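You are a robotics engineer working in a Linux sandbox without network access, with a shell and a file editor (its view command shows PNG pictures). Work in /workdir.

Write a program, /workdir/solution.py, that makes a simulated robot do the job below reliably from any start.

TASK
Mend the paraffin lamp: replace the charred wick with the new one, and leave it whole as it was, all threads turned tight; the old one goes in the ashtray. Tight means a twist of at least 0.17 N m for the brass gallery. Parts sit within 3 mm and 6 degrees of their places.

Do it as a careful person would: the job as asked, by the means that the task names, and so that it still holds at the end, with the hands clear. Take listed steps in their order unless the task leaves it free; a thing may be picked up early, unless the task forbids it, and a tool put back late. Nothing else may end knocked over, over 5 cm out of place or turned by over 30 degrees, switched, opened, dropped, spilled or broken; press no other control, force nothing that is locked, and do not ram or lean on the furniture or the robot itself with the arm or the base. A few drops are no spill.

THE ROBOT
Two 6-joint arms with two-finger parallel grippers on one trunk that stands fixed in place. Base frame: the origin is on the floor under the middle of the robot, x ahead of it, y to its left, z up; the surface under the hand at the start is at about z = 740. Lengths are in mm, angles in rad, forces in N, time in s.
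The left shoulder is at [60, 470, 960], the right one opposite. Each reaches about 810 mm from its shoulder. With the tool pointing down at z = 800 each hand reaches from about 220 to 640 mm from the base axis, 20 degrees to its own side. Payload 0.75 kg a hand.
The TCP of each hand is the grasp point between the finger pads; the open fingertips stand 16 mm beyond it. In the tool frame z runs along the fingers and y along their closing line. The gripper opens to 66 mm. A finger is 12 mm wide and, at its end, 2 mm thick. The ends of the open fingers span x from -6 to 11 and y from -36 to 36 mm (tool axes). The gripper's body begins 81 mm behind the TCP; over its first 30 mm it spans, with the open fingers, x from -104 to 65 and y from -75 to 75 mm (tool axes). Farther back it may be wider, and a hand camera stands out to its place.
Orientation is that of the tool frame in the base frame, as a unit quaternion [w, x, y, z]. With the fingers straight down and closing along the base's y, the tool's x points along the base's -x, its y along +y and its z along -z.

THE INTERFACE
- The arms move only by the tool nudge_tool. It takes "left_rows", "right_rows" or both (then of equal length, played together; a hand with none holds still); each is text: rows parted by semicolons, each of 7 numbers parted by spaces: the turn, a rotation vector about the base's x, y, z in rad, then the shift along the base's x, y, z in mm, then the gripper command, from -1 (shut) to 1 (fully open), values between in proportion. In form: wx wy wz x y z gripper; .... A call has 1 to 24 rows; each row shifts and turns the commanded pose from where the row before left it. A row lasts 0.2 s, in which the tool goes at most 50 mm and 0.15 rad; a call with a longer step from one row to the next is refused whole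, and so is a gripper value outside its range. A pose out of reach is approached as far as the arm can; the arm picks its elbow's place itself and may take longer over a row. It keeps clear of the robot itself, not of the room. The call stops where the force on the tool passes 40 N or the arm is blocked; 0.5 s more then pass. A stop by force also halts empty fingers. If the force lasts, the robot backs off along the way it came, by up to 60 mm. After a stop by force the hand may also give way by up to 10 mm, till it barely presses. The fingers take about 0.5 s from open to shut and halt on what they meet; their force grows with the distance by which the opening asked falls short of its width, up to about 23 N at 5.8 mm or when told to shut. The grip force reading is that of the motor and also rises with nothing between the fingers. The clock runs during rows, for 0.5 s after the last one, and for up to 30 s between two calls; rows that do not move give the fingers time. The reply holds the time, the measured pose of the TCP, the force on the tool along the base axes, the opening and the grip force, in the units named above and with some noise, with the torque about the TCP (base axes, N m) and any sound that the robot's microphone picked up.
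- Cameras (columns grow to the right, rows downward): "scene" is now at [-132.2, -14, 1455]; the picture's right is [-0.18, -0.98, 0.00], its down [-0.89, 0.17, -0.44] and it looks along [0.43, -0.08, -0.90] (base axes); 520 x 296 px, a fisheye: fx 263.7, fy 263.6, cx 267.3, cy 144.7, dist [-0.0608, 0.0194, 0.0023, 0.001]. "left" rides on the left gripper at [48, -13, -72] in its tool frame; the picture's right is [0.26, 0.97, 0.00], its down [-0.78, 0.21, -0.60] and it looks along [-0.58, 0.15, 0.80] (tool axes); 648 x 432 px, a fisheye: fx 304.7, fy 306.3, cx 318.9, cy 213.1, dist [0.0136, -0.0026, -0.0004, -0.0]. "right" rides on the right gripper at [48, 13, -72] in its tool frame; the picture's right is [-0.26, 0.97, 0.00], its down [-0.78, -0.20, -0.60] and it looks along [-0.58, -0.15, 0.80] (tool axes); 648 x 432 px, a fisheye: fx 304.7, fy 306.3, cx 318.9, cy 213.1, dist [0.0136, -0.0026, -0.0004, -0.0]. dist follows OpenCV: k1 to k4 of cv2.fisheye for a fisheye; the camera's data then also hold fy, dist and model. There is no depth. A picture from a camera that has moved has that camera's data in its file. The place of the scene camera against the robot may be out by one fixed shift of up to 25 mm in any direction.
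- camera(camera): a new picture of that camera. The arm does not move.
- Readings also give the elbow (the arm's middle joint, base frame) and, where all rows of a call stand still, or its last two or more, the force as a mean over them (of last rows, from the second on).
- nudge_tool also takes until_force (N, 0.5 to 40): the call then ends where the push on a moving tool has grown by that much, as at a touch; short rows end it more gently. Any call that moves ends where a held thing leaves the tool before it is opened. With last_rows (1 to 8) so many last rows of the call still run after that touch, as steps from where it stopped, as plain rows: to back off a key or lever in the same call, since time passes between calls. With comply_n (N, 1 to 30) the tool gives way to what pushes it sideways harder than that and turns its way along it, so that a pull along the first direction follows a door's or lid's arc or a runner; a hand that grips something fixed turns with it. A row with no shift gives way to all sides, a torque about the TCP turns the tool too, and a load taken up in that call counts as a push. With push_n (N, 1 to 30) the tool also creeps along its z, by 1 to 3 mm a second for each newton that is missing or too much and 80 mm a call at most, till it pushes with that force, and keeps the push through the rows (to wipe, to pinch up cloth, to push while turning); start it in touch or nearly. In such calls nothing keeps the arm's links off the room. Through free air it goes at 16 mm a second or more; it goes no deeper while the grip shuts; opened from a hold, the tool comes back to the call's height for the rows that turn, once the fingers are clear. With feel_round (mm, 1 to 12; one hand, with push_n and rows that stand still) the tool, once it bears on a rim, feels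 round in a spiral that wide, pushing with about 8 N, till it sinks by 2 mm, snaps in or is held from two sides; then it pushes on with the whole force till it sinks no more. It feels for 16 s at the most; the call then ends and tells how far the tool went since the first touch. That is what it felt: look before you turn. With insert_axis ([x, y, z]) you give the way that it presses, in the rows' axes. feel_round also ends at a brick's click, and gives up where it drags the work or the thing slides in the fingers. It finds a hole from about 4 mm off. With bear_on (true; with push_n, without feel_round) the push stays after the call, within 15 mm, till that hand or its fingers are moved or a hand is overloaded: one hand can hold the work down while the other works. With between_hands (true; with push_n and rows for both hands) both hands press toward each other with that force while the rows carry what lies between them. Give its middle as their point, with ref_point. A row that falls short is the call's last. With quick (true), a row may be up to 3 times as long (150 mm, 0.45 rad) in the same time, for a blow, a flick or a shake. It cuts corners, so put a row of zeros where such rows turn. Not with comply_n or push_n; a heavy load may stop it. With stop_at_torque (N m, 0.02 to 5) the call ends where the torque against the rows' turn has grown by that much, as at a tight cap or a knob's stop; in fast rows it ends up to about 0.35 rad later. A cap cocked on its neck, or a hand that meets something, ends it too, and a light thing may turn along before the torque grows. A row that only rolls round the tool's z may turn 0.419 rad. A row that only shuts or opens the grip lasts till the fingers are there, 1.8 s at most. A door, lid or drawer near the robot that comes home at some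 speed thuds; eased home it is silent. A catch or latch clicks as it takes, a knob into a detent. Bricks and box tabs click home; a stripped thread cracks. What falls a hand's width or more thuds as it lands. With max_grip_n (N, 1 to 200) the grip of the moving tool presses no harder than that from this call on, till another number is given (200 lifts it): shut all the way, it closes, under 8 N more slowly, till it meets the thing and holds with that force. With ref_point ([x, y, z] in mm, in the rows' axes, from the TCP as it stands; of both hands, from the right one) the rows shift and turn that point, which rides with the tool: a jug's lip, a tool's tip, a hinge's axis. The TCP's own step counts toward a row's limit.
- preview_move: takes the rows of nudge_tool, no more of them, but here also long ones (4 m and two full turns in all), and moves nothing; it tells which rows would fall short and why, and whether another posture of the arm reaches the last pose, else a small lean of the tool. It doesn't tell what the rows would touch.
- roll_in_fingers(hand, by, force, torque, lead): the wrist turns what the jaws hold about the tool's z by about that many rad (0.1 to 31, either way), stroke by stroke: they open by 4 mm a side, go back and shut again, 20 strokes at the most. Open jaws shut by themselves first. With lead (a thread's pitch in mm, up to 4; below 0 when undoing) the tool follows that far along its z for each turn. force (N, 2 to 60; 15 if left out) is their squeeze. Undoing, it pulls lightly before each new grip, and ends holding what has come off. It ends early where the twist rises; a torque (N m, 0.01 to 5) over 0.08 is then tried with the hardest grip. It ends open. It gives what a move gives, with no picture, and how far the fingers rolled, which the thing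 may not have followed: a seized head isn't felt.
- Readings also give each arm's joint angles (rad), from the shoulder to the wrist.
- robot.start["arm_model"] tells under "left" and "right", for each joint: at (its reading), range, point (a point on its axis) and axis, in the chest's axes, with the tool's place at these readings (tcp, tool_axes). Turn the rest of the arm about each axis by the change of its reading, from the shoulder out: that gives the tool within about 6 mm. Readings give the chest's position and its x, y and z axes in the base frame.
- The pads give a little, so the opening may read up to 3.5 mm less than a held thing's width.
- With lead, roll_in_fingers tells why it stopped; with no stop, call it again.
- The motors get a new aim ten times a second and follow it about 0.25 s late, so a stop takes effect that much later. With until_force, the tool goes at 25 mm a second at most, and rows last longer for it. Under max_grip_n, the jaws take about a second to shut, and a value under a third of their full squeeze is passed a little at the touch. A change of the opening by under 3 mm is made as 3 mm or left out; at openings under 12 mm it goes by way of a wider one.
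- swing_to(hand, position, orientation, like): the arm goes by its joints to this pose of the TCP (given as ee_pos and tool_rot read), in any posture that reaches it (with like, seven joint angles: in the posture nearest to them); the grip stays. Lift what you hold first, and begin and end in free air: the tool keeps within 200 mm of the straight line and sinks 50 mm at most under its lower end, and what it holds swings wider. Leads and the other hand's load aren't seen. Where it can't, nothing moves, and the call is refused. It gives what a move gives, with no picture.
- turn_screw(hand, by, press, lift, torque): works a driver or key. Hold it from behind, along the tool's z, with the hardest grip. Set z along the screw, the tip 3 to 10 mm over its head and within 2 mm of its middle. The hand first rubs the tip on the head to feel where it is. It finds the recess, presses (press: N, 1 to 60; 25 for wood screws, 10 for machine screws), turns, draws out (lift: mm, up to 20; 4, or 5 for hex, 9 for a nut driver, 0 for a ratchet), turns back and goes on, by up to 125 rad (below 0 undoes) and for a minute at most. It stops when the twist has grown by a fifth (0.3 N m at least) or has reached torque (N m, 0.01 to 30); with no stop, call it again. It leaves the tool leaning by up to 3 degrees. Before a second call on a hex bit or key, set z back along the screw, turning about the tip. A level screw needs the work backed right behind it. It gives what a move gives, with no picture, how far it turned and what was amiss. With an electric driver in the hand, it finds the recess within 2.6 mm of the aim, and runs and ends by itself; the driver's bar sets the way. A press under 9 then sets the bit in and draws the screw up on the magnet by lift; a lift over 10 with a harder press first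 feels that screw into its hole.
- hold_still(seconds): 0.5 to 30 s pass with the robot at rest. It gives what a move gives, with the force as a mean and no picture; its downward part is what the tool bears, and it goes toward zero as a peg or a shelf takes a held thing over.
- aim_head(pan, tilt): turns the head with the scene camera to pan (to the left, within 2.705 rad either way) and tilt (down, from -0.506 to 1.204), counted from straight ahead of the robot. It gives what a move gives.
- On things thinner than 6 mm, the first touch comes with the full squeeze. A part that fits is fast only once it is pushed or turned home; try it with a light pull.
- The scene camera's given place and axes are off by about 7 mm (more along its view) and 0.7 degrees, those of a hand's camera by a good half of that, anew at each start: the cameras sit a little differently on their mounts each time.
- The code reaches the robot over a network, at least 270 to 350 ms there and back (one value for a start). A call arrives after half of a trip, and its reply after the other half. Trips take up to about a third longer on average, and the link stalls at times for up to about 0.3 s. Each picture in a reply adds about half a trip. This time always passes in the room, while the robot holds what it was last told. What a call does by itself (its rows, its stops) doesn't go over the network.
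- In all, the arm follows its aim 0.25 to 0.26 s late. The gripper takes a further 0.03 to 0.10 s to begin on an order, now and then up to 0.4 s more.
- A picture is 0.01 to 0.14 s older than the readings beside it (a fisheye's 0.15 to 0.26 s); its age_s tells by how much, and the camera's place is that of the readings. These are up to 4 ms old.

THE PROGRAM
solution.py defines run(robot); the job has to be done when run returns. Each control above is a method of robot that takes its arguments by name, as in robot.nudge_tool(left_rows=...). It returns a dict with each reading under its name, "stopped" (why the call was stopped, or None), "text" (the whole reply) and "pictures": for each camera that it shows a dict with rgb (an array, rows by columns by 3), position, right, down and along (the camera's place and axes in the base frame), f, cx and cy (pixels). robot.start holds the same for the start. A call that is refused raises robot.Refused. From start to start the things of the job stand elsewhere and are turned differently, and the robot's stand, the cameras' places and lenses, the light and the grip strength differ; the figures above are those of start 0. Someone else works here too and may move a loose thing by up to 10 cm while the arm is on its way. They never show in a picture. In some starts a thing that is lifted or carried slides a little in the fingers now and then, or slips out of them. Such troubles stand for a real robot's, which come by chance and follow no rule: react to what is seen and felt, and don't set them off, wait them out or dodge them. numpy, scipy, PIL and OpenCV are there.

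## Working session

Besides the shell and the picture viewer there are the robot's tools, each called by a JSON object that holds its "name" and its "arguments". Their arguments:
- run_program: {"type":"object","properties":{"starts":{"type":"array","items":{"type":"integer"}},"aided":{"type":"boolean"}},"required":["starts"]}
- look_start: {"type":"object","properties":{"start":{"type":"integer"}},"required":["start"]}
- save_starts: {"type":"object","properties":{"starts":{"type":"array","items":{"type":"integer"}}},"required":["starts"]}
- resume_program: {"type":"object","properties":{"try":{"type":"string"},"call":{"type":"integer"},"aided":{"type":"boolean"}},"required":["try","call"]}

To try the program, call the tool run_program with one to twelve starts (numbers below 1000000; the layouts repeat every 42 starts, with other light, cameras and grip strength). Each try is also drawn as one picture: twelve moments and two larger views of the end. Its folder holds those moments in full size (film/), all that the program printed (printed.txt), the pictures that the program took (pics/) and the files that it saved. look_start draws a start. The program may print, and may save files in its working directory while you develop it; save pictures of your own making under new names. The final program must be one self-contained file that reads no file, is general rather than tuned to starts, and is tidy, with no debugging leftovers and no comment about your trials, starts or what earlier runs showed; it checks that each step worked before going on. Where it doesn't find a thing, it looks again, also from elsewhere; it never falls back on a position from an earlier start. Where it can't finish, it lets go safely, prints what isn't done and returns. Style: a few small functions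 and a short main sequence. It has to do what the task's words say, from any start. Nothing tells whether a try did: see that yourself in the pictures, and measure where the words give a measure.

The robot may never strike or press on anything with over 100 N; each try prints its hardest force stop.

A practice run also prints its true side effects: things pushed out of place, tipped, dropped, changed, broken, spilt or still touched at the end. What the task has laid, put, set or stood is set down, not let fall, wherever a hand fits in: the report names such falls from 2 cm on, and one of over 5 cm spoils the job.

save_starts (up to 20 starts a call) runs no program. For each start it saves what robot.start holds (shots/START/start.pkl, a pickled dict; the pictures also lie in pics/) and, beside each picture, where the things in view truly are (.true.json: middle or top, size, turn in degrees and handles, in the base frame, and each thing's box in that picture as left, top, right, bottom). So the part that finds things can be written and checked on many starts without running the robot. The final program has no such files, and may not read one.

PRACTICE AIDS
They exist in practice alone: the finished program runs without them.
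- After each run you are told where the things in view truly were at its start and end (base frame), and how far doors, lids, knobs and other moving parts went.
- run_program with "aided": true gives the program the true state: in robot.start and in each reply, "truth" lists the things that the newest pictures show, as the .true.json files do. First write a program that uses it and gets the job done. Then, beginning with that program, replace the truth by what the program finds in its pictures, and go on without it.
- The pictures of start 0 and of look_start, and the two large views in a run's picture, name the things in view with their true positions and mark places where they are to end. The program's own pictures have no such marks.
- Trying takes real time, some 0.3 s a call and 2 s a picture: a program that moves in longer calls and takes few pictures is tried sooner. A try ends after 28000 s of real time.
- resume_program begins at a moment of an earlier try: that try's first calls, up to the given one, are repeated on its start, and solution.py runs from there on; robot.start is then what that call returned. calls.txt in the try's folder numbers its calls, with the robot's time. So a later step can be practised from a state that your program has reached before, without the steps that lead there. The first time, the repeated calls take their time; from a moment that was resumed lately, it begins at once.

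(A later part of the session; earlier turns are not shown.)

{"name": "run_program", "arguments": {"starts": [125,126,127,128,129,130,131,132,133,134,135,136], "aided": false}}

```text
start 125: the program ran to its end; ended at 690 s after 429 calls; force stops 0; side effects: none; picture: runs/042_start125/film.png
truly, at the start (base frame, mm): wick middle [370.0, 125.0, 769.0], turned 82.0 degrees; glass chimney middle [420.0, 230.0, 903.0], turned -90.0 degrees; opal shade middle [420.0, 230.0, 915.0], turned -90.0 degrees; brass gallery middle [420.0, 230.0, 843.0], turned -90.0 degrees; dish top [330.0, -30.0, 753.0], turned -90.0 degrees; lamp font middle [420.0, 230.0, 795.0], turned -90.0 degrees; lamp board middle [400.0, 230.0, 756.0], turned -90.0 degrees
truly, at the end (base frame, mm): glass chimney middle [420.0, 230.0, 903.0], turned -90.0 degrees; opal shade middle [418.0, 230.0, 915.0], turned -91.0 degrees; brass gallery middle [420.0, 230.0, 843.0], turned 46.0 degrees; charred wick middle [323.0, -10.0, 773.0], turned -117.0 degrees; dish top [330.0, -30.0, 753.0], turned -90.0 degrees; lamp font middle [420.0, 230.0, 795.0], turned -90.0 degrees; lamp board middle [400.0, 230.0, 756.0], turned -90.0 degrees

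start 126: the program ran to its end; ended at 630 s after 397 calls; force stops 0; side effects: none; picture: runs/042_start126/film.png
truly, at the start (base frame, mm): wick middle [300.0, 82.0, 769.0], turned 95.0 degrees; glass chimney middle [420.0, 130.0, 903.0], turned -90.0 degrees; opal shade middle [420.0, 130.0, 915.0], turned -90.0 degrees; brass gallery middle [420.0, 130.0, 843.0], turned -90.0 degrees; dish top [330.0, -130.0, 753.0], turned -90.0 degrees; ashtray middle [330.0, -130.0, 758.0], turned -90.0 degrees; lamp font middle [420.0, 130.0, 795.0], turned -90.0 degrees; lamp board middle [400.0, 130.0, 756.0], turned -90.0 degrees; lamp leaflet middle [702.0, 14.0, 873.0], turned -95.0 degrees
truly, at the end (base frame, mm): glass chimney middle [419.0, 129.0, 903.0], turned -89.0 degrees; opal shade middle [419.0, 130.0, 915.0], turned -90.0 degrees; brass gallery middle [420.0, 130.0, 843.0], turned 53.0 degrees; charred wick middle [320.0, -109.0, 773.0], turned -112.0 degrees; dish top [330.0, -130.0, 753.0], turned -90.0 degrees; lamp font middle [420.0, 130.0, 795.0], turned -90.0 degrees; ashtray middle [330.0, -130.0, 758.0], turned -90.0 degrees; lamp board middle [400.0, 130.0, 756.0], turned -90.0 degrees

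start 127: the program ran to its end; ended at 656 s after 394 calls; force stops 0; side effects: none; picture: runs/042_start127/film.png
truly, at the start (base frame, mm): wick middle [365.0, 62.0, 769.0], turned 136.0 degrees; glass chimney middle [520.0, 230.0, 903.0], turned -90.0 degrees; opal shade middle [520.0, 230.0, 915.0], turned -90.0 degrees; brass gallery middle [520.0, 230.0, 843.0], turned -90.0 degrees; dish top [430.0, -30.0, 753.0], turned -90.0 degrees; ashtray middle [430.0, -30.0, 758.0], turned -90.0 degrees; lamp font middle [520.0, 230.0, 795.0], turned -90.0 degrees; lamp board middle [500.0, 230.0, 756.0], turned -90.0 degrees
truly, at the end (base frame, mm): glass chimney middle [520.0, 231.0, 903.0], turned -90.0 degrees; opal shade middle [520.0, 230.0, 915.0], turned -89.0 degrees; brass gallery middle [521.0, 230.0, 843.0], turned 55.0 degrees; charred wick middle [420.0, -14.0, 773.0], turned -117.0 degrees; dish top [430.0, -30.0, 753.0], turned -90.0 degrees; lamp font middle [521.0, 230.0, 795.0], turned -90.0 degrees; lamp board middle [500.0, 230.0, 756.0], turned -90.0 degrees

start 128: the program ran to its end; ended at 666 s after 409 calls; force stops 0; side effects: none; picture: runs/042_start128/film.png
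truly, at the start (base frame, mm): wick middle [309.0, 61.0, 769.0], turned 51.0 degrees; glass chimney middle [420.0, 130.0, 903.0], turned -90.0 degrees; opal shade middle [420.0, 130.0, 915.0], turned -90.0 degrees; dish top [374.0, -114.0, 753.0], turned -97.0 degrees; lamp font middle [420.0, 130.0, 795.0], turned -90.0 degrees; ashtray middle [374.0, -114.0, 758.0], turned -97.0 degrees; lamp board middle [400.0, 130.0, 756.0], turned -90.0 degrees
truly, at the end (base frame, mm): burner cone middle [420.0, 130.0, 854.0], turned -89.0 degrees; glass chimney middle [420.0, 131.0, 903.0], turned -88.0 degrees; opal shade middle [419.0, 130.0, 915.0], turned -89.0 degrees; brass gallery middle [420.0, 130.0, 843.0], turned 32.0 degrees; charred wick middle [360.0, -91.0, 773.0], turned -107.0 degrees; dish top [374.0, -114.0, 753.0], turned -98.0 degrees; lamp font middle [420.0, 130.0, 795.0], turned -90.0 degrees; ashtray middle [374.0, -114.0, 758.0], turned -98.0 degrees; lamp board middle [400.0, 130.0, 756.0], turned -90.0 degrees

start 129: the program ran to its end; ended at 659 s after 411 calls; force stops 0; side effects: none; picture: runs/042_start129/film.png
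truly, at the start (base frame, mm): wick middle [292.0, -71.0, 769.0], turned -144.0 degrees; glass chimney middle [370.0, 30.0, 903.0], turned -90.0 degrees; opal shade middle [370.0, 30.0, 915.0], turned -90.0 degrees; dish top [395.0, -152.0, 753.0], turned -179.0 degrees; lamp font middle [370.0, 30.0, 795.0], turned -90.0 degrees; ashtray middle [395.0, -152.0, 758.0], turned -179.0 degrees; lamp board middle [350.0, 30.0, 756.0], turned -90.0 degrees
truly, at the end (base frame, mm): burner cone middle [370.0, 32.0, 854.0], turned -88.0 degrees; glass chimney middle [369.0, 33.0, 903.0], turned -94.0 degrees; opal shade middle [370.0, 31.0, 915.0], turned -90.0 degrees; brass gallery middle [370.0, 32.0, 843.0], turned 50.0 degrees; charred wick middle [383.0, -130.0, 773.0], turned -93.0 degrees; dish top [395.0, -152.0, 753.0], turned -179.0 degrees; ashtray middle [395.0, -152.0, 758.0], turned -179.0 degrees
the fingers missed the charred wick

start 130: the program ran to its end; ended at 775 s after 482 calls; force stops 0; side effects: none; picture: runs/042_start130/film.png
truly, at the start (base frame, mm): glass chimney middle [470.0, 80.0, 903.0], turned -90.0 degrees; opal shade middle [470.0, 80.0, 915.0], turned -90.0 degrees; brass gallery middle [470.0, 80.0, 843.0], turned -90.0 degrees; dish top [386.0, -157.0, 753.0], turned -5.0 degrees; ashtray middle [386.0, -157.0, 758.0], turned -5.0 degrees; lamp font middle [470.0, 80.0, 795.0], turned -90.0 degrees; lamp board middle [450.0, 80.0, 756.0], turned -90.0 degrees
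truly, at the end (base frame, mm): burner cone middle [371.0, 165.0, 762.0], turned -89.0 degrees; glass chimney middle [470.0, 79.0, 903.0], turned -89.0 degrees; opal shade middle [469.0, 78.0, 915.0], turned -89.0 degrees; brass gallery middle [471.0, 79.0, 843.0], turned 54.0 degrees; charred wick middle [377.0, -137.0, 773.0], turned -108.0 degrees; dish top [386.0, -158.0, 753.0], turned -5.0 degrees; ashtray middle [386.0, -158.0, 758.0], turned -5.0 degrees
the left hand was stopped in row 4 (left hand): the held thing left the tool; the commanded pose is now the measured one
the gallery stuck 5 mm over its seat

start 131: the program ran to its end; ended at 701 s after 419 calls; force stops 0; side effects: none; picture: runs/042_start131/film.png
truly, at the start (base frame, mm): wick middle [269.0, -44.0, 769.0], turned -33.0 degrees; glass chimney middle [420.0, 130.0, 903.0], turned -90.0 degrees; opal shade middle [420.0, 130.0, 915.0], turned -90.0 degrees; brass gallery middle [420.0, 130.0, 843.0], turned -90.0 degrees; dish top [330.0, -130.0, 753.0], turned -90.0 degrees; lamp font middle [420.0, 130.0, 795.0], turned -90.0 degrees; ashtray middle [330.0, -130.0, 758.0], turned -90.0 degrees; lamp board middle [400.0, 130.0, 756.0], turned -90.0 degrees; lamp leaflet middle [691.0, 54.0, 873.0], turned -95.0 degrees
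truly, at the end (base frame, mm): burner cone middle [421.0, 129.0, 854.0], turned -89.0 degrees; glass chimney middle [420.0, 130.0, 903.0], turned -89.0 degrees; opal shade middle [420.0, 132.0, 915.0], turned -89.0 degrees; brass gallery middle [420.0, 130.0, 843.0], turned 59.0 degrees; charred wick middle [322.0, -109.0, 773.0], turned -112.0 degrees; dish top [330.0, -130.0, 753.0], turned -90.0 degrees; lamp font middle [420.0, 130.0, 795.0], turned -90.0 degrees; ashtray middle [330.0, -130.0, 758.0], turned -90.0 degrees; lamp board middle [400.0, 130.0, 756.0], turned -90.0 degrees
the left hand was stopped in row 7 (left hand): the held thing left the tool; the commanded pose is now the measured one

start 132: the program ran to its end; ended at 748 s after 464 calls; force stops 0; side effects: none; picture: runs/042_start132/film.png
truly, at the start (base frame, mm): wick middle [491.0, 16.0, 769.0], turned 45.0 degrees; glass chimney middle [470.0, 180.0, 903.0], turned -90.0 degrees; opal shade middle [470.0, 180.0, 915.0], turned -90.0 degrees; brass gallery middle [470.0, 180.0, 843.0], turned -90.0 degrees; dish top [373.0, -56.0, 753.0], turned -126.0 degrees; ashtray middle [373.0, -56.0, 758.0], turned -126.0 degrees; lamp font middle [470.0, 180.0, 795.0], turned -90.0 degrees; lamp board middle [450.0, 180.0, 756.0], turned -90.0 degrees
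truly, at the end (base frame, mm): glass chimney middle [468.0, 182.0, 903.0], turned -84.0 degrees; opal shade middle [466.0, 183.0, 915.0], turned -95.0 degrees; brass gallery middle [469.0, 182.0, 843.0], turned 48.0 degrees; charred wick middle [360.0, -38.0, 773.0], turned -110.0 degrees; dish top [373.0, -57.0, 753.0], turned -126.0 degrees; lamp font middle [469.0, 182.0, 795.0], turned -88.0 degrees; lamp board middle [450.0, 180.0, 756.0], turned -90.0 degrees
the left hand can't get at [462. -92. 756.]

start 133: the program ran to its end; ended at 733 s after 440 calls; force stops 0; side effects: none; picture: runs/042_start133/film.png
truly, at the start (base frame, mm): wick middle [497.0, -39.0, 769.0], turned -172.0 degrees; glass chimney middle [470.0, 80.0, 903.0], turned -90.0 degrees; opal shade middle [470.0, 80.0, 915.0], turned -90.0 degrees; dish top [342.0, -134.0, 753.0], turned -11.0 degrees; ashtray middle [342.0, -134.0, 758.0], turned -11.0 degrees; lamp font middle [470.0, 80.0, 795.0], turned -90.0 degrees; lamp board middle [450.0, 80.0, 756.0], turned -90.0 degrees; lamp leaflet middle [745.0, 132.0, 873.0], turned -89.0 degrees
truly, at the end (base frame, mm): glass chimney middle [471.0, 79.0, 903.0], turned -88.0 degrees; opal shade middle [470.0, 79.0, 915.0], turned -90.0 degrees; charred wick middle [332.0, -114.0, 773.0], turned -110.0 degrees; dish top [342.0, -134.0, 753.0], turned -11.0 degrees; ashtray middle [342.0, -134.0, 758.0], turned -11.0 degrees
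the cone doesn't sit right

start 134: the program ran to its end; ended at 620 s after 395 calls; force stops 0; side effects: none; picture: runs/042_start134/film.png
truly, at the start (base frame, mm): wick middle [436.0, 105.0, 769.0], turned -12.0 degrees; glass chimney middle [420.0, 230.0, 903.0], turned -90.0 degrees; opal shade middle [420.0, 230.0, 915.0], turned -90.0 degrees; brass gallery middle [420.0, 230.0, 843.0], turned -90.0 degrees; dish top [330.0, -30.0, 753.0], turned -90.0 degrees; ashtray middle [330.0, -30.0, 758.0], turned -90.0 degrees; lamp font middle [420.0, 230.0, 795.0], turned -90.0 degrees; lamp board middle [400.0, 230.0, 756.0], turned -90.0 degrees
truly, at the end (base frame, mm): glass chimney middle [421.0, 229.0, 903.0], turned -91.0 degrees; opal shade middle [420.0, 229.0, 915.0], turned -94.0 degrees; brass gallery middle [420.0, 230.0, 843.0], turned 41.0 degrees; charred wick middle [318.0, -11.0, 773.0], turned -118.0 degrees; dish top [330.0, -30.0, 753.0], turned -90.0 degrees; lamp font middle [420.0, 230.0, 795.0], turned -90.0 degrees; lamp board middle [400.0, 230.0, 756.0], turned -90.0 degrees

start 135: the program ran to its end; ended at 612 s after 393 calls; force stops 0; side effects: none; picture: runs/042_start135/film.png
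truly, at the start (base frame, mm): wick middle [291.0, 39.0, 769.0], turned 160.0 degrees; glass chimney middle [420.0, 180.0, 903.0], turned -90.0 degrees; opal shade middle [420.0, 180.0, 915.0], turned -90.0 degrees; brass gallery middle [420.0, 180.0, 843.0], turned -90.0 degrees; dish top [330.0, -80.0, 753.0], turned -90.0 degrees; ashtray middle [330.0, -80.0, 758.0], turned -90.0 degrees; lamp font middle [420.0, 180.0, 795.0], turned -90.0 degrees; lamp board middle [400.0, 180.0, 756.0], turned -90.0 degrees
truly, at the end (base frame, mm): glass chimney middle [419.0, 180.0, 903.0], turned -85.0 degrees; opal shade middle [418.0, 180.0, 915.0], turned -93.0 degrees; brass gallery middle [421.0, 179.0, 843.0], turned 41.0 degrees; charred wick middle [321.0, -63.0, 773.0], turned -114.0 degrees; dish top [330.0, -81.0, 753.0], turned -90.0 degrees; lamp font middle [421.0, 179.0, 795.0], turned -90.0 degrees; lamp board middle [400.0, 180.0, 756.0], turned -90.0 degrees; ashtray middle [330.0, -81.0, 758.0], turned -90.0 degrees

start 136: the program ran to its end; ended at 693 s after 427 calls; force stops 0; side effects: none; picture: runs/042_start136/film.png
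truly, at the start (base frame, mm): wick middle [338.0, 9.0, 769.0], turned -29.0 degrees; glass chimney middle [470.0, 130.0, 903.0], turned -90.0 degrees; opal shade middle [470.0, 130.0, 915.0], turned -90.0 degrees; brass gallery middle [470.0, 130.0, 843.0], turned -90.0 degrees; dish top [380.0, -130.0, 753.0], turned -90.0 degrees; lamp font middle [470.0, 130.0, 795.0], turned -90.0 degrees; lamp board middle [450.0, 130.0, 756.0], turned -90.0 degrees; ashtray middle [380.0, -130.0, 758.0], turned -90.0 degrees; lamp leaflet middle [731.0, 139.0, 873.0], turned -89.0 degrees
truly, at the end (base frame, mm): glass chimney middle [469.0, 130.0, 903.0], turned -89.0 degrees; opal shade middle [468.0, 131.0, 915.0], turned -100.0 degrees; brass gallery middle [470.0, 130.0, 843.0], turned 39.0 degrees; charred wick middle [370.0, -113.0, 773.0], turned -112.0 degrees; dish top [380.0, -130.0, 753.0], turned -90.0 degrees; ashtray middle [380.0, -130.0, 758.0], turned -90.0 degrees; lamp font middle [470.0, 130.0, 795.0], turned -90.0 degrees; lamp board middle [450.0, 130.0, 756.0], turned -90.0 degrees
the left hand was stopped in row 9 (left hand): the held thing left the tool; the commanded pose is now the measured one
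```

```bash
cd /workdir && cat runs/042_start130/printed.txt; ls runs/042_start130 runs/042_start130/pics | head -80; cut -c1-170 runs/042_start130/calls.txt | sed -n 215,345p
```

```text
the left hand was stopped in row 4 (left hand): the held thing left the tool; the commanded pose is now the measured one
the gallery stuck 5 mm over its seat
runs/042_start130:
calls.txt
film
film.png
pics
printed.txt
solution.py

runs/042_start130/pics:
000_left.json
000_left.png
000_right.json
000_right.png
000_scene.json
000_scene.png
007_scene.json
007_scene.png
010_left.json
010_left.png
012_left.json
012_left.png
015_left.json
015_left.png
017_left.json
017_left.png
020_left.json
020_left.png
041_left.json
041_left.png
053_left.json
053_left.png
058_left.json
058_left.png
073_left.json
073_left.png
087_left.json
087_left.png
090_left.json
090_left.png
122_left.json
122_left.png
127_left.json
127_left.png
139_left.json
139_left.png
143_left.json
143_left.png
156_left.json
156_left.png
168_left.json
168_left.png
171_left.json
171_left.png
173_left.json
173_left.png
176_left.json
176_left.png
190_left.json
190_left.png
207_left.json
207_left.png
210_left.json
210_left.png
222_left.json
222_left.png
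242_left.json
242_left.png
245_left.json
245_left.png
247_left.json
247_left.png
259_left.json
259_left.png
276_left.json
276_left.png
280_left.json
280_left.png
302_left.json
302_left.png
304_left.json
215 358.8 s nudge_tool
216 359.8 s nudge_tool
217 360.8 s nudge_tool
218 361.9 s nudge_tool
219 362.9 s nudge_tool
220 363.9 s nudge_tool
221 365.8 s nudge_tool
222 368.0 s nudge_tool
223 372.1 s nudge_tool
224 372.4 s camera
225 374.3 s nudge_tool
226 375.3 s nudge_tool
227 376.3 s nudge_tool
228 377.4 s nudge_tool
229 378.4 s nudge_tool
230 379.4 s nudge_tool
231 380.5 s nudge_tool
232 381.5 s nudge_tool
233 382.5 s nudge_tool
234 383.5 s nudge_tool
235 384.6 s nudge_tool
236 386.2 s nudge_tool
237 394.3 s nudge_tool
238 395.9 s nudge_tool
239 398.1 s nudge_tool
240 398.4 s camera
241 403.1 s nudge_tool
242 405.0 s nudge_tool
243 405.3 s camera
244 409.2 s nudge_tool
245 410.2 s swing_to
246 412.9 s nudge_tool
247 414.7 s nudge_tool
248 415.8 s nudge_tool
249 416.9 s nudge_tool
250 417.9 s nudge_tool
251 418.9 s nudge_tool
252 420.0 s nudge_tool
253 421.0 s nudge_tool
254 422.1 s nudge_tool
255 423.1 s nudge_tool
256 424.1 s nudge_tool
257 425.2 s nudge_tool
258 426.9 s nudge_tool
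259 429.1 s nudge_tool
260 431.5 s nudge_tool
261 433.4 s nudge_tool
262 435.6 s nudge_tool
263 438.1 s nudge_tool
264 438.4 s camera
265 442.3 s nudge_tool
266 442.6 s camera
267 446.4 s nudge_tool
268 447.5 s swing_to
269 450.1 s nudge_tool
270 451.8 s nudge_tool
271 452.8 s nudge_tool
272 453.8 s nudge_tool
273 454.9 s nudge_tool
274 455.9 s nudge_tool
275 456.9 s nudge_tool
276 457.9 s nudge_tool
277 459.0 s nudge_tool
278 460.1 s nudge_tool
279 461.1 s nudge_tool
280 462.1 s nudge_tool
281 463.8 s nudge_tool
282 466.0 s nudge_tool
283 470.3 s nudge_tool
284 472.0 s nudge_tool
285 473.8 s nudge_tool
286 474.1 s camera
287 476.4 s nudge_tool
288 477.4 s nudge_tool
289 478.5 s nudge_tool
290 479.5 s nudge_tool
291 480.6 s nudge_tool
292 481.6 s nudge_tool
293 482.7 s nudge_tool
294 483.7 s nudge_tool
295 484.8 s nudge_tool
296 485.9 s nudge_tool
297 486.9 s nudge_tool
298 488.0 s nudge_tool
299 489.6 s nudge_tool
300 506.6 s nudge_tool
301 509.3 s nudge_tool
302 513.0 s nudge_tool
303 514.9 s nudge_tool
304 515.9 s nudge_tool
305 517.0 s nudge_tool
306 518.0 s nudge_tool
307 519.0 s nudge_tool
308 520.0 s nudge_tool
309 521.1 s nudge_tool
310 522.1 s nudge_tool
311 523.1 s nudge_tool
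312 524.2 s nudge_tool
313 525.2 s nudge_tool
314 526.8 s nudge_tool
315 530.3 s nudge_tool
316 532.8 s nudge_tool
317 533.1 s camera
318 536.8 s nudge_tool
319 538.5 s nudge_tool
320 538.8 s camera
321 542.6 s nudge_tool
322 543.7 s swing_to
323 546.4 s nudge_tool
324 547.4 s nudge_tool
325 548.5 s nudge_tool
326 549.5 s nudge_tool
327 550.5 s nudge_tool
328 551.6 s nudge_tool
329 552.7 s nudge_tool
330 553.7 s nudge_tool
331 554.7 s nudge_tool
332 555.7 s nudge_tool
333 556.8 s nudge_tool
334 558.5 s nudge_tool
335 560.7 s nudge_tool
336 564.4 s nudge_tool
337 566.0 s nudge_tool
338 567.6 s nudge_tool
339 568.0 s camera
340 570.0 s nudge_tool
341 571.0 s nudge_tool
342 572.2 s nudge_tool
343 573.3 s nudge_tool
344 574.5 s nudge_tool
345 575.6 s nudge_tool
```

View /workdir/runs/042_start130/film.png

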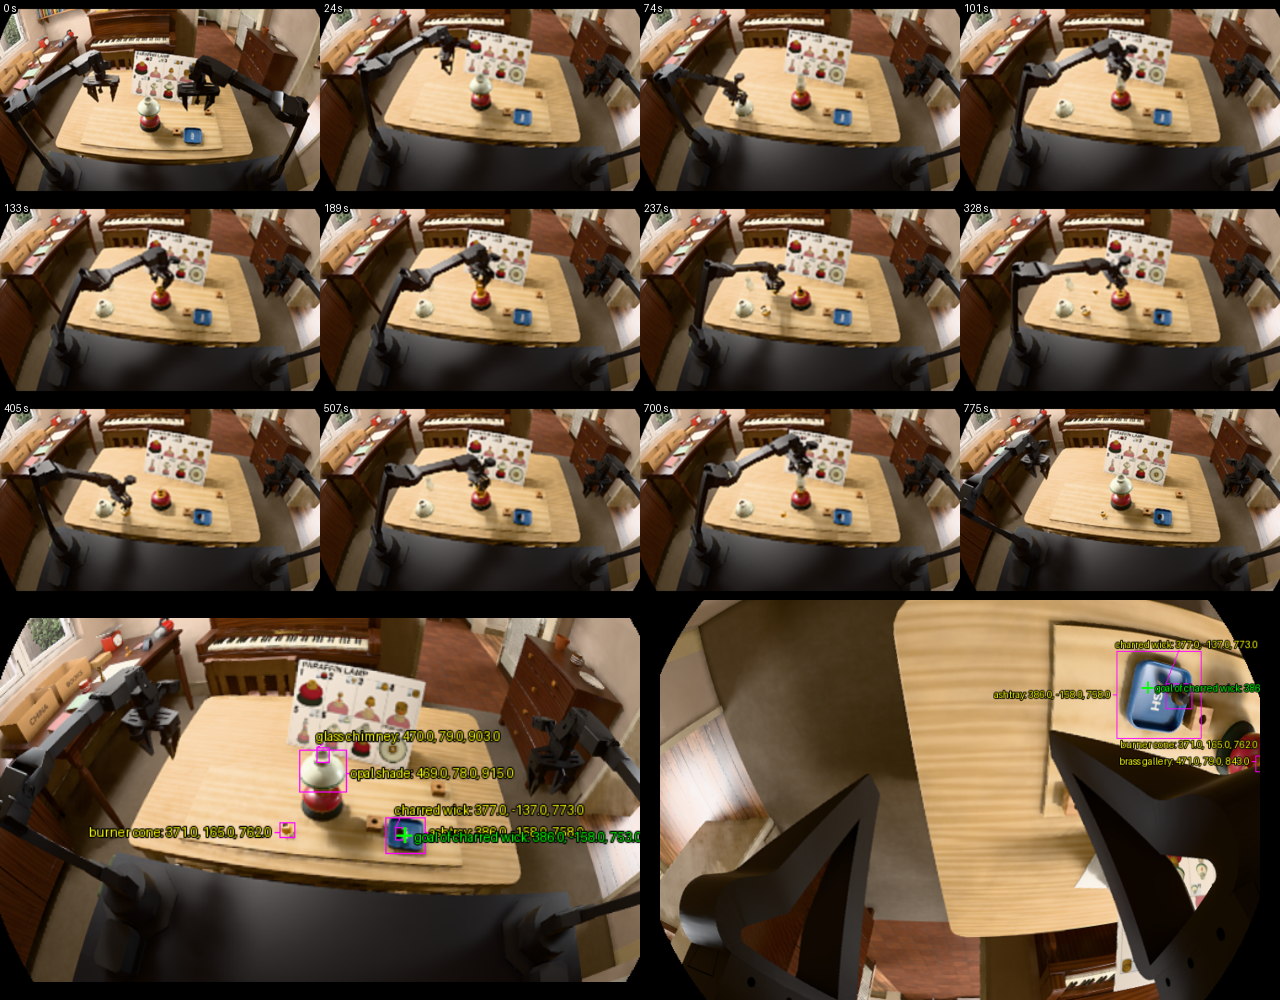

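```bash
cd /workdir && ls runs/042_start130/pics/*.png | xargs -n1 basename | tr '\n' ' '; grep camera runs/042_start130/calls.txt | tr '\n' ';'; python - <<'E'
import glob,cv2,numpy as np,os
fs=sorted(glob.glob('runs/042_start130/pics/*_left.png'))
fs=[f for f in fs if int(os.path.basename(f)[:3])>=240][:20]
ims=[]
for f in fs:
    im=cv2.imread(f); im=im[40:400,120:520].copy(); cv2.putText(im,os.path.basename(f)[:3],(5,20),0,0.7,(0,255,255),2); ims.append(im)
while len(ims)%5: ims.append(np.zeros_like(ims[0]))
cv2.imwrite('v/a.png',np.vstack([np.hstack(ims[i:i+5]) for i in range(0,len(ims),5)]))
E
```

```text
000_left.png 000_right.png 000_scene.png 007_scene.png 010_left.png 012_left.png 015_left.png 017_left.png 020_left.png 041_left.png 053_left.png 058_left.png 073_left.png 087_left.png 090_left.png 122_left.png 127_left.png 139_left.png 143_left.png 156_left.png 168_left.png 171_left.png 173_left.png 176_left.png 190_left.png 207_left.png 210_left.png 222_left.png 242_left.png 245_left.png 247_left.png 259_left.png 276_left.png 280_left.png 302_left.png 304_left.png 326_left.png 358_left.png 362_left.png 382_left.png 403_left.png 459_left.png 462_left.png 474_left.png 487_left.png 490_left.png 501_left.png 506_left.png 528_left.png 6 10.9 s camera;8 16.6 s camera;10 20.2 s camera;12 23.9 s camera;14 27.7 s camera;16 43.2 s camera;33 71.6 s camera;43 83.7 s camera;47 93.9 s camera;59 113.4 s camera;71 127.5 s camera;73 133.3 s camera;100 185.2 s camera;104 195.6 s camera;115 208.7 s camera;118 215.6 s camera;130 233.8 s camera;141 247.1 s camera;143 252.5 s camera;145 256.0 s camera;148 261.9 s camera;160 280.8 s camera;176 299.8 s camera;179 307.6 s camera;190 324.9 s camera;208 345.6 s camera;211 351.8 s camera;213 356.4 s camera;224 372.4 s camera;240 398.4 s camera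;243 405.3 s camera;264 438.4 s camera;266 442.6 s camera;286 474.1 s camera;317 533.1 s camera;320 538.8 s camera;339 568.0 s camera;360 592.6 s camera;413 669.0 s camera;416 676.3 s camera;428 694.6 s camera;440 709.1 s camera;443 717.6 s camera;454 735.3 s camera;458 743.3 s camera;480 767.9 s camera;
```

View /workdir/v/a.png

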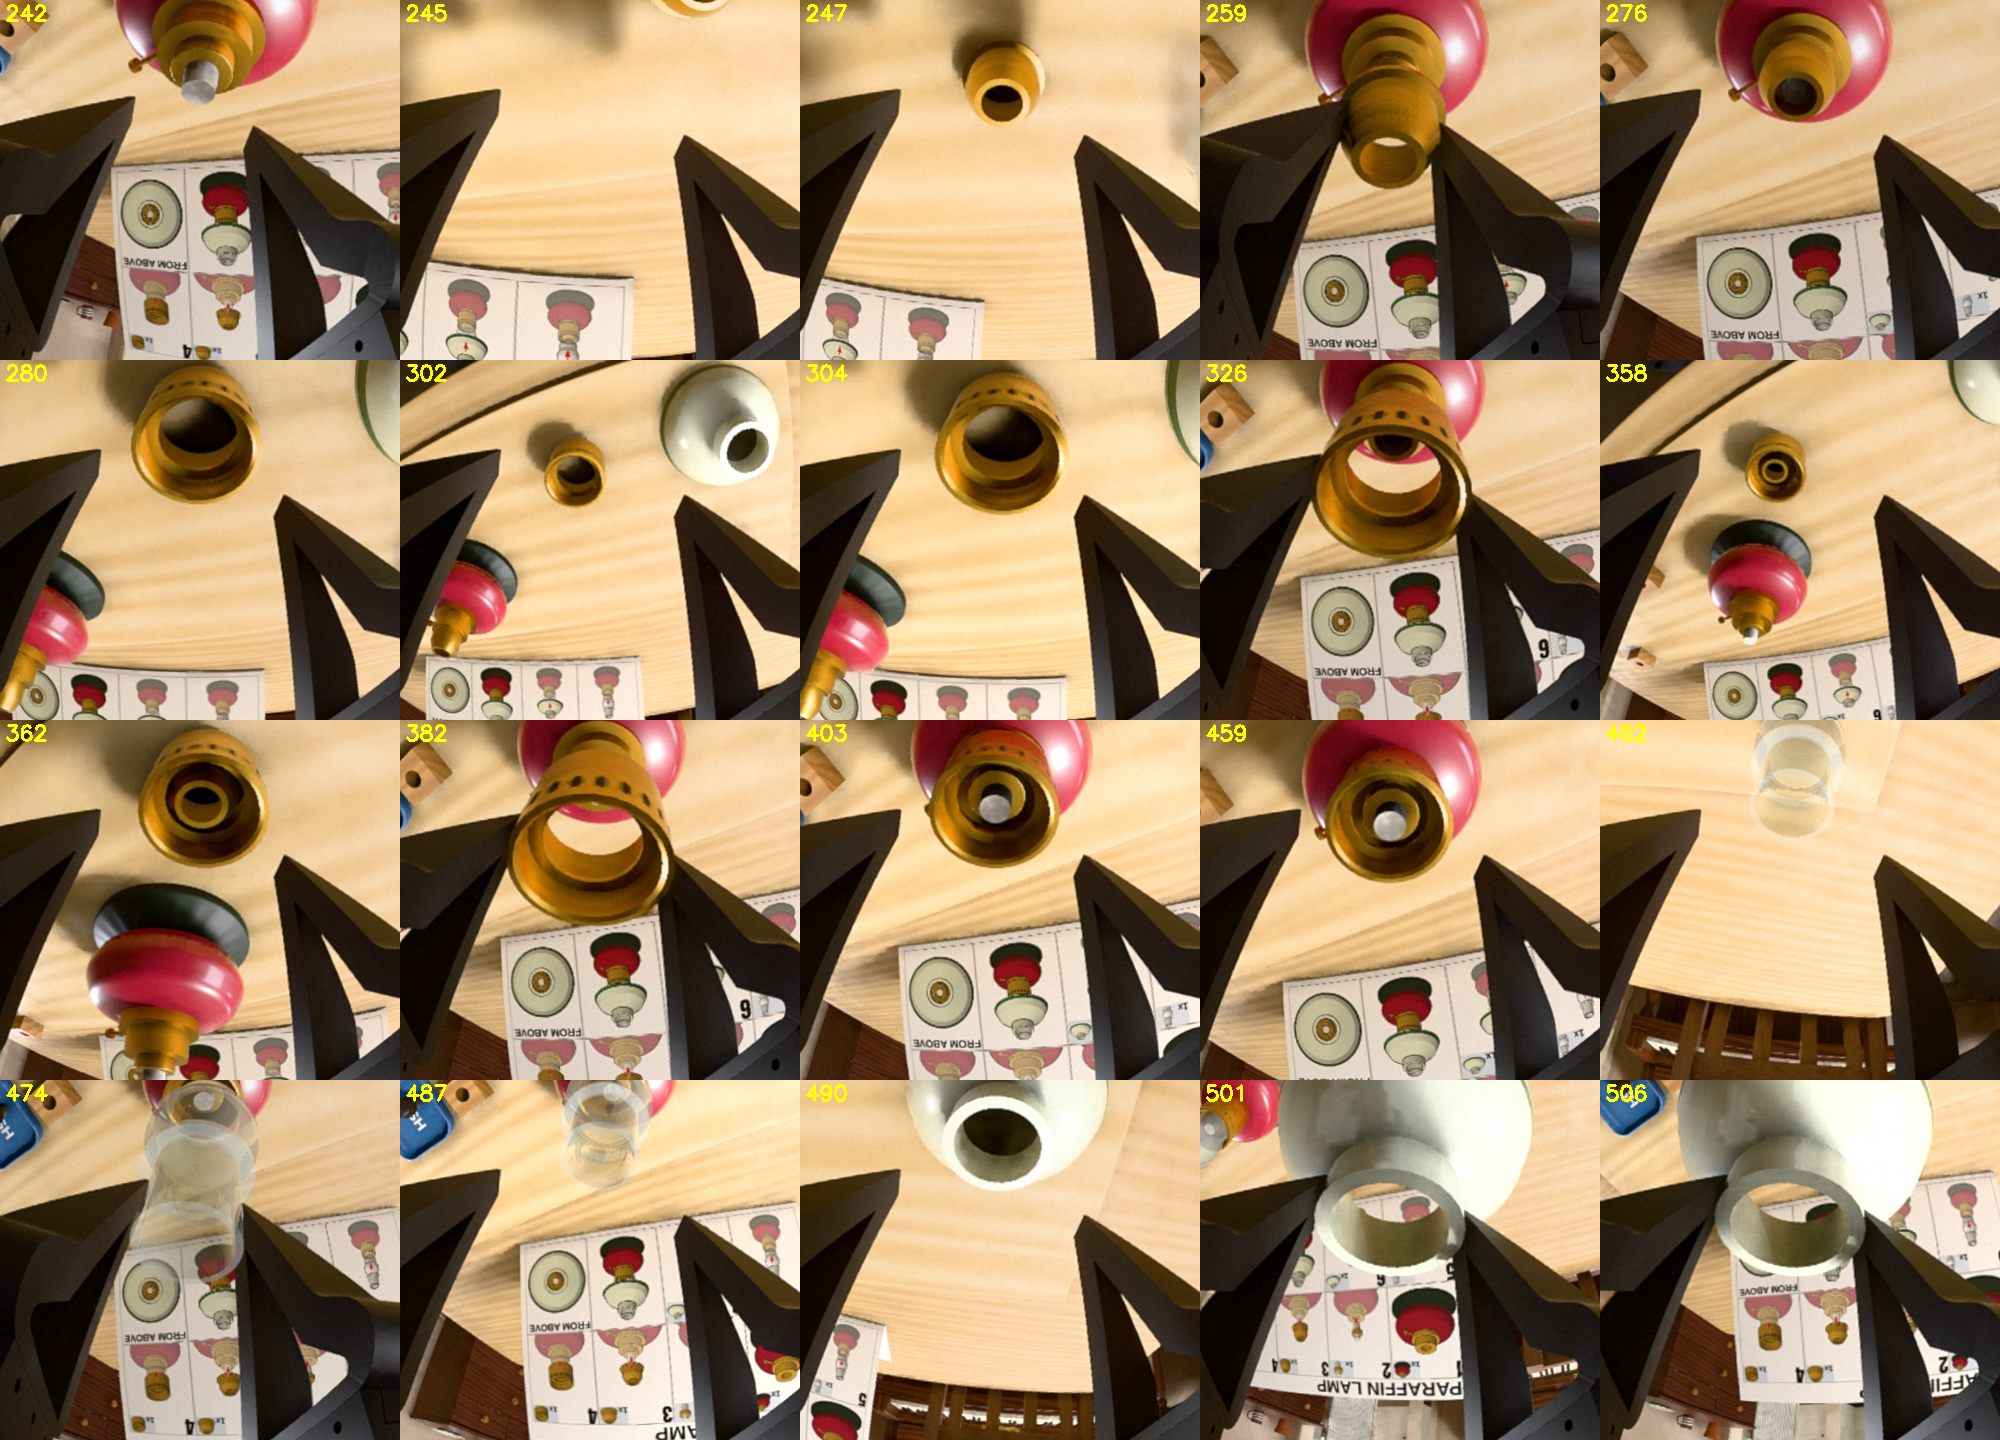

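```bash
cd /workdir && cat src/d_hand.py
```

```text
# ---------------------------------------------------------------- the hands

TABLE, BOARD = 740.0, 749.0                 # heights of the table and of the lamp board on it
ARM = 606.0                                 # from shoulder to wrist, stretched out
WRIST = np.array([0, 0, -200.0])            # in the tool frame
JOINTS = [0, 1, 3, 4, 5, 6]                 # the readings that belong to real joints
SLACK = np.array([5.2, 10, 8.3, 2.5, 2, 5.8]) / 1000    # how far each joint trails its command
TIP = np.array([3.0, 0, 15.5])              # between the fingertips, in the tool frame
OPEN = 66.0                                 # the fingers' widest opening
FINGER = np.array([*product((-1, 9), [3], [16]), *product((-9, 11), [8], [3]),
                   *product((-14, 14), [14], [-10]), *product((-20, 17), [21], [-26]),
                   *product((-27, 0, 29), (7, 33), [-42])])
BODY = np.array([*product((40, 65), (-35, -12, 12, 35), (-64, -85, -110)),
                 *product(np.linspace(-104, 32, 8), np.linspace(-75, 75, 8), [-81]),
                 *product([45], (-40, -15, 15, 40), (-130, -160, -190))])
MOUNTS = {side: frame((48.2, -13 * s, -72.4), [(0.2555 * s, 0.9668, 0), (-0.7757, 0.2055 * s, -0.597),
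                                              (-0.577, 0.152 * s, 0.802)])
          for side, s in (("left", 1), ("right", -1))}


def aim(tip, lean, bearing):
    """The tool pose with the fingertips at tip, pointing down and lean degrees along the bearing."""
    return pose(tip, (0, 0, bearing)) @ pose(turn=(0, np.pi - np.radians(lean), 0)) @ pose(-TIP)


def hull(opening):
    """Points on the outside of the gripper, in the tool frame."""
    finger = FINGER + (0, opening / 2, 0)
    return np.r_[BODY, finger, finger * (1, -1, 1)]


def forearm(wrist):
    """How the forearm is turned when the wrist is at this point from the shoulder."""
    slope = np.arcsin(wrist[2] / norm(wrist)) - np.arccos(min(1, norm(wrist) / ARM))
    return Rotation.from_euler("ZY", (np.arctan2(wrist[1], wrist[0]), np.pi / 2 - slope))


class Hand:
    """An arm with its gripper and camera.  It calibrates itself from what it sees of the lamp.
    load is the part that it carries, and hold the pose of that in the tool frame."""

    def __init__(self, robot, side):
        self.robot, self.side = robot, side
        model, chest = robot.start["arm_model"][side], robot.start["chest position"]
        self.zero = np.array(model["at"])[JOINTS]
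        self.points = np.array(model["point"])[JOINTS] + chest
        self.axes = np.array(model["axis"])[JOINTS]
        self.axes /= norm(self.axes, axis=1, keepdims=True)
        self.end = frame(np.add(model["tcp"], chest), model["tool_axes"])
        self.offsets, self.mount = np.zeros(6), MOUNTS[side]
        self.grip, self.load, self.hold, self.calibrated = OPEN, None, None, False
        self.read(robot.start)
        self.lose_track()

    def lose_track(self):
        """The commanded pose is known only roughly from here on, till the hand is anchored."""
        self.command, self.adrift = self.chain(self.joints)[0], True

    def read(self, reply):
        self.reply = reply
        self.joints = np.array(reply[self.side + "_joint angles"])[JOINTS]
        self.opening = reply[self.side + "_grip_width"]
        return reply

    def chain(self, joints):
        """The tool's pose at these angles, and its derivative by them."""
        link, lines = np.eye(4), []
        for point, axis, angle in zip(self.points, self.axes, joints - self.zero):
            lines.append((carry(link, point), link[:3, :3] @ axis))
            link = link @ pose(point, axis * angle) @ pose(-point)
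        tool = link @ self.end
        points, axes = np.swapaxes(lines, 0, 1)
        return tool, np.c_[np.cross(axes, tool[:3, 3] - points), axes].T

    @property
    def tool(self):
        return self.chain(self.joints + self.offsets)[0]

    def shift(self, by):
        """Move the arm's model, to make it agree with that of the other arm."""
        self.points, self.end = self.points + by, pose(by) @ self.end

    def foot(self, tool):
        """Where this tool pose puts the load's underside, or else the fingertips."""
        return carry(tool, self.hold[:3, 3] if self.load else TIP)

    def lifted(self, tool, level):
        """The tool pose, raised till no point of the gripper or its load is below this level."""
        low = carry(tool, hull(self.opening))[:, 2].min()
        if self.load:
            low = min(low, self.load.shape.span(tool @ self.hold)[0])
        return raised(tool, max(0, level - low))

    def holds_on(self):
        return self.load is not None and self.opening > 8

    def solve(self, target, joints):
        """The readings, near the given ones, at which the tool is truly at the target."""
        for _ in range(30):
            tool, slope = self.chain(joints + self.offsets)
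            step = np.linalg.solve(slope, step_between(tool, target))
            joints = joints + step / max(1, np.abs(step).max() / 0.3)
            if np.abs(step).max() < 1e-5:
                return joints
        raise Trouble(f"the {self.side} hand can't reach {target[:3, 3].round()}")

    def wrist(self, target):
        """Where the wrist is for this tool pose, from the shoulder."""
        return carry(target, WRIST) - self.points[1]

    def posture(self, target):
        """The twist, bend and roll of the wrist for this tool pose."""
        return (forearm(self.wrist(target)).inv() * Rotation.from_matrix(target[:3, :3])).as_euler("ZYZ")

    def overreach(self, target):
        """How far the target lies beyond where the elbow stays bent and the upper arm raised."""
        wrist = self.wrist(target)
        bend = max(0.115, 0.2 - self.offsets[1] - np.arcsin(wrist[2] / norm(wrist)))
        return norm(wrist) - ARM * np.cos(bend)

    def reaches(self, target, rise, spare=0):
        """Whether the arm can work at the target, and rise from there, with this much to spare."""
        if not -430 < self.overreach(target) < -5 - spare or self.overreach(raised(target, rise)) > -spare:
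            return False
        twist, bend, roll = self.posture(target)
        return abs(twist) < 2.8 and 0.25 < bend < 2.1 and abs(roll) < 2.85

    def drawn_in(self, target, spare=0):
        """The target, moved toward the shoulder as far as it takes to reach it with this to spare."""
        while self.overreach(target) > -spare:
            way = self.wrist(target) * (-1, -1, -0.01)
            target = pose(way / norm(way)) @ target
        return target

    def bearing(self, point):
        return np.arctan2(*(np.array(point[:2]) - self.points[1, :2])[::-1])

    def outlook(self, point, back, height, lean=0.0, turn=0.0):
        """A pose within reach that looks at the point from at least back mm before it."""
        bearing = self.bearing(point) + turn
        for far in np.arange(back, 700, 20):
            target = aim(point + (-far * np.cos(bearing), -far * np.sin(bearing), height), lean, bearing)
            if self.reaches(target, 30):
                return target
        return self.drawn_in(target)

    def play(self, steps):
        """Send the steps as rows."""
        grip = 2 * self.grip / OPEN - 1
        rows = [" ".join(f"{v:.5f}" for v in (*step[3:], *step[:3], grip)) for step in steps]
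        for step in steps:
            self.command = moved(self.command, step)
        for first in range(0, len(rows), 24):
            self.read(self.robot.nudge_tool(**{self.side + "_rows": ";".join(rows[first:first + 24])}))
            if why := self.reply["stopped"]:
                self.lose_track()
                raise (Trouble if "held thing" in why else Grave)(f"the {self.side} hand was {why}")
            if self.fell_short():
                return self.lose_track()

    def fell_short(self):
        return "out of reach" in self.reply["text"]

    def anchor(self):
        """In free air: make the robot's commanded pose exactly the one that is kept here."""
        turn = Rotation.from_matrix(self.command[:3, :3]).as_quat()
        self.read(self.robot.swing_to(hand=self.side, position=self.command[:3, 3].tolist(),
                                      orientation=np.roll(turn, 1).tolist(),
                                      like=self.reply[self.side + "_joint angles"]))
        self.adrift = False

    def steer(self, commands):
        """Lead the commanded pose through these joint angles, from the present ones."""
        poses, steps = [self.chain(joints)[0] for joints in (self.joints, *commands)], []
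        for step in map(step_between, poses, poses[1:]):
            count = int(max(norm(step[:3]) / 49, norm(step[3:]) / 0.148)) + 1
            steps += [step / count] * count
        self.play(steps)

    def glide(self, *targets, speed=140, spare=0):
        """Straight moves; each joint's slack is taken up for them and let go after them."""
        path = [self.joints]
        for start, end in zip((self.tool, *targets), targets):
            step = step_between(start, end)
            count = int(max(norm(step[:3]) / (0.2 * speed), norm(step[3:]) / 0.08)) + 1
            for s in np.arange(1, count + 1) / count:
                stop = self.drawn_in(moved(start, step * s * s * (3 - 2 * s)), spare)
                path.append(self.solve(stop, path[-1]))
        path = np.array(path)
        driven = np.ptp(path, axis=0) > (0.001, 0.001, 0.001, 0.002, 0.002, 0.003)
        leads = np.sign(np.diff(path, axis=0)) * SLACK
        commands = self.joints + driven * (path[1:] + leads - self.joints)
        self.steer([*commands, commands[-1], commands[-1], commands[-1] - driven * leads[-1]])

    def rise(self, level, speed=60):
        self.glide(self.lifted(self.tool, level), speed=speed)

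    def fly(self, target, level, tries=3):
        """Go up to the level, across and down to the target; the wrist's joints take the direct way."""
        start, end = (np.r_[self.wrist(tool), self.posture(tool)] for tool in (self.tool, target))
        stops = []
        for stop in np.linspace(start, end, 2 + int(np.abs(end - start)[3:].sum() / 1.5)):
            turn = forearm(stop[:3]) * Rotation.from_euler("ZYZ", stop[3:])
            stops.append(self.lifted(pose(self.points[1] + stop[:3], turn.as_rotvec()) @ pose(-WRIST), level))
        self.glide(*stops, target, spare=12)
        if self.fell_short():
            if not tries:
                raise Trouble(f"the {self.side} hand finds no way to {target[:3, 3].round()}")
            self.fly(target, level, tries - 1)

    def miss(self, target):
        """How far off the target the hand is; a hundredth of a rad counts as a millimetre."""
        return max(norm(self.foot(self.tool) - self.foot(target)), 100 * norm(step_between(self.tool, target)[3:]))

    def settle(self, target, within):
        for _ in range(4):
            if self.miss(target) > within:
                self.glide(target, speed=40)

    def lower(self, target, beyond=0.0, fine=False):
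        """Sink to the target in short steps, while the wrist keeps the load on its line, and feel
        on by beyond mm.  It ends at a touch; gives the height over the target."""
        goal, pushed, stalled, forces = self.foot(target), np.zeros(6), 0.0, []
        first = lowest = self.foot(self.tool)[2]
        for _ in range(80):
            tool, slope = self.chain(self.joints + self.offsets)
            at = self.foot(tool)
            off, height, lowest = (goal - at)[:2], at[2] - goal[2], min(lowest, at[2])
            patience = 5.2 if lowest < first - 7 else 11        # the joints stick as they set out
            if len(forces) > 2 and (stalled > patience or forces[-1] > np.median(forces[1:]) + 4.5):
                self.play([(0, 0, 1.5, 0, 0, 0)])
                break
            if height < 0.8 - beyond:
                break
            drop = np.clip(0.6 * height, 1.8, 9 if not fine else 6 if norm(off) < 1.4 else 1.8)
            step = np.linalg.solve(slope, (0, 0, -drop, 0, 0, 0))
            wrist = (slope[:3] + np.cross(slope[3:].T, at - tool[:3, 3]).T)[:2, 3:5]
            if fine or height > 2.5:
                turns = np.linalg.solve(wrist, np.clip(off, -2, 2))
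                step[3:5] += 0.6 * turns * (abs(turns[0]) * norm(wrist[:, 0]) > 1.0, True)
            way = np.where(np.abs(step) > 0.0006, np.sign(step), pushed)
            self.steer([self.joints + step + 0.5 * SLACK * (way - pushed)])
            sunk, pushed = lowest - self.foot(self.tool)[2], way
            stalled = stalled + min(drop - sunk, 3) if len(forces) > 1 and sunk < 0.3 * drop else 0.0
            forces.append(self.reply[self.side + "_ft_force"][2])
            _trace(self, self.foot(self.tool) - goal, stalled)
        self.steer([self.joints - (0.8, 0.8, 0.8, 0, 0, 0) * SLACK * pushed])
        return height

    def feel_in(self, height):
        """Bear lightly on the load; if it stays over this height, feel round till it slips in."""
        rows = {self.side + "_rows": ";".join(["0 0 0 0 0 0 -1"] * 4)}
        for feeling in ({}, {"feel_round": 4}):
            if self.foot(self.tool)[2] > height:
                self.read(self.robot.nudge_tool(**rows, push_n=4, insert_axis=[0, 0, -1], **feeling))
                self.lose_track()

    def roll(self, to, pace=0.4, lead=0.0):
        """Roll the wrist to this angle, following a thread of this lead; rising angles unscrew."""
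        angle = self.joints[5] - to
        count = int(abs(angle) / pace) + 1
        self.play([np.r_[0, 0, -lead / (2 * np.pi), self.command[:3, 2]] * angle / count] * count)

    def twist(self):
        """The wrist's torque in the sense of screwing on, its own friction included."""
        return -self.command[:3, 2] @ self.reply[self.side + "_torque"]

        self.grip = opening
        self.play([np.zeros(6)] * 3)

    def picture(self):
        return self.robot.camera(camera=self.side)["pictures"][self.side]

    def view(self, picture, tool):
        return View(picture, tool @ self.mount, [(Fingers(self.opening), tool)])

    def look(self):
        return self.view(self.picture(), self.tool)


def rest(hand):
    """Take the hand up and out of the way."""
    aside = (340, 430 * np.sign(hand.points[1, 1]), 1020)
    hand.fly(aim(aside, 0, hand.bearing(aside)), 990)


def find_lamp(robot):
    for pan, tilt in ((0.1, 0.87), (0.4, 0.8), (-0.2, 0.8)):
        robot.aim_head(pan=pan, tilt=tilt)
        view = View(robot.camera(camera="scene")["pictures"]["scene"])
        fit = search([view], LAMP, [pose((450, 100, BOARD))], grid(300, 4), spread(20, 10, 1), tries=8)[0]
        if fit.support > 0.45:
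            return pose((*fit.place[:2, 3], BOARD))
    raise Trouble("the lamp isn't to be seen")


def weight_of(doubt):
    return np.linalg.cholesky(inv(doubt)).T


def sight_fingers(hand, pictures):
    """The tool's pose as the camera sees it, from the open fingers, and the weight of that."""
    views = [View(picture, MOUNTS[hand.side]) for picture in pictures]
    fit = search(views, Fingers(hand.opening), [pose()], grid(13, 1, np.arange(-13, 14, 1.5)),
                 spread(4, 4, 0.3), blur=2)[0]
    if fit.support < 0.5:
        raise Trouble(f"the {hand.side} camera doesn't show its fingers")
    doubt = inv(fit.information / len(views) + 1e-3 * np.eye(6)) + spread(0.2, 0.3, 0.1)
    return inv(MOUNTS[hand.side]) @ fit.place, weight_of(doubt)


def sight_landmark(view, shape, near):
    """The shape's pose as a camera of doubtful pose sees it, and the weight of that; or None."""
    middle = np.array([0, 0, 0.7 * shape.height])
    guesses = [near @ pose(middle, np.radians([a, b, 0])) @ pose(-middle)
               for a, b in product((-4.5, 0, 4.5), repeat=2)]
    fit = search([view], shape, guesses, grid(65, 5, (-12, 0, 12)), spread(20, 20, 4), 4, 6)[0]
    lever = fit.place[:3, 3] - view.camera[:3, 3]
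    play = np.r_[np.c_[np.eye(3), np.cross(np.eye(3), lever).T], np.eye(6)[3:5]]
    doubt = inv(fit.information[:5, :5] + 1e-6 * np.eye(5)) + play @ spread(0.7, 0.7, 0.15) @ play.T
    return (inv(view.camera) @ fit.place, weight_of(doubt)) if fit.support > 0.48 else None


def misfit(values, hand, fingers, sightings):
    """How badly these joint offsets, camera shift and lamp position explain the sightings."""
    offsets, shift, lamp = values[:6], values[6:12], values[12:]
    mount, first = moved(MOUNTS[hand.side], shift), sightings[0][0]
    drift = hand.chain(first + offsets)[0] - hand.chain(first)[0]
    errors = [offsets / np.radians([3, 1.5, 1.5, 4, 4, 2]), drift[:3, 3] / 6,
              shift[3:] / np.radians(0.3), [(lamp[2] - BOARD) / 2],
              fingers[1] @ step_between(pose(), mount @ fingers[0])]
    for joints, seen, weight in sightings:
        place = hand.chain(joints + offsets)[0] @ mount @ seen
        errors.append(weight @ np.r_[place[:3, 3] - lamp, -place[1, 2], place[0, 2]])
    return np.concatenate(errors)


def calibrate(hand, shape, lamp):
    """Work out the hand's joint offsets and camera mount from several looks at the lamp, which has
    this shape and stands at about this place; gives its true place."""
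    shots = []
    for back, height, lean, turn in ((130, 240, 0, 0.6), (130, 240, 0, 0), (130, 235, 5, -0.7),
                                     (180, 170, 15, 0)):
        hand.glide(hand.outlook(lamp[:3, 3], back, height, lean, turn * np.sign(hand.points[1, 1])))
        shots.append((hand.picture(), hand.joints, hand.tool))
    fingers = sight_fingers(hand, [shot[0] for shot in shots])
    hand.mount = inv(fingers[0])
    sightings = [(joints, *seen) for picture, joints, tool in shots
                 if (seen := sight_landmark(hand.view(picture, tool), shape, lamp))]
    if len(sightings) < 3:
        raise Trouble(f"the {hand.side} hand doesn't see the lamp well enough")
    start = np.r_[hand.offsets, step_between(MOUNTS[hand.side], hand.mount), lamp[:3, 3]]
    best = least_squares(misfit, start, x_scale="jac", loss="soft_l1", f_scale=2,
                         args=(hand, fingers, sightings))
    _cal(hand, best, len(sightings))
    if best.cost > 25:
        raise Trouble(f"the {hand.side} hand's sightings of the lamp don't agree")
    hand.offsets, hand.mount, hand.calibrated = best.x[:6], moved(MOUNTS[hand.side], best.x[6:12]), True
    return pose(best.x[12:])
```

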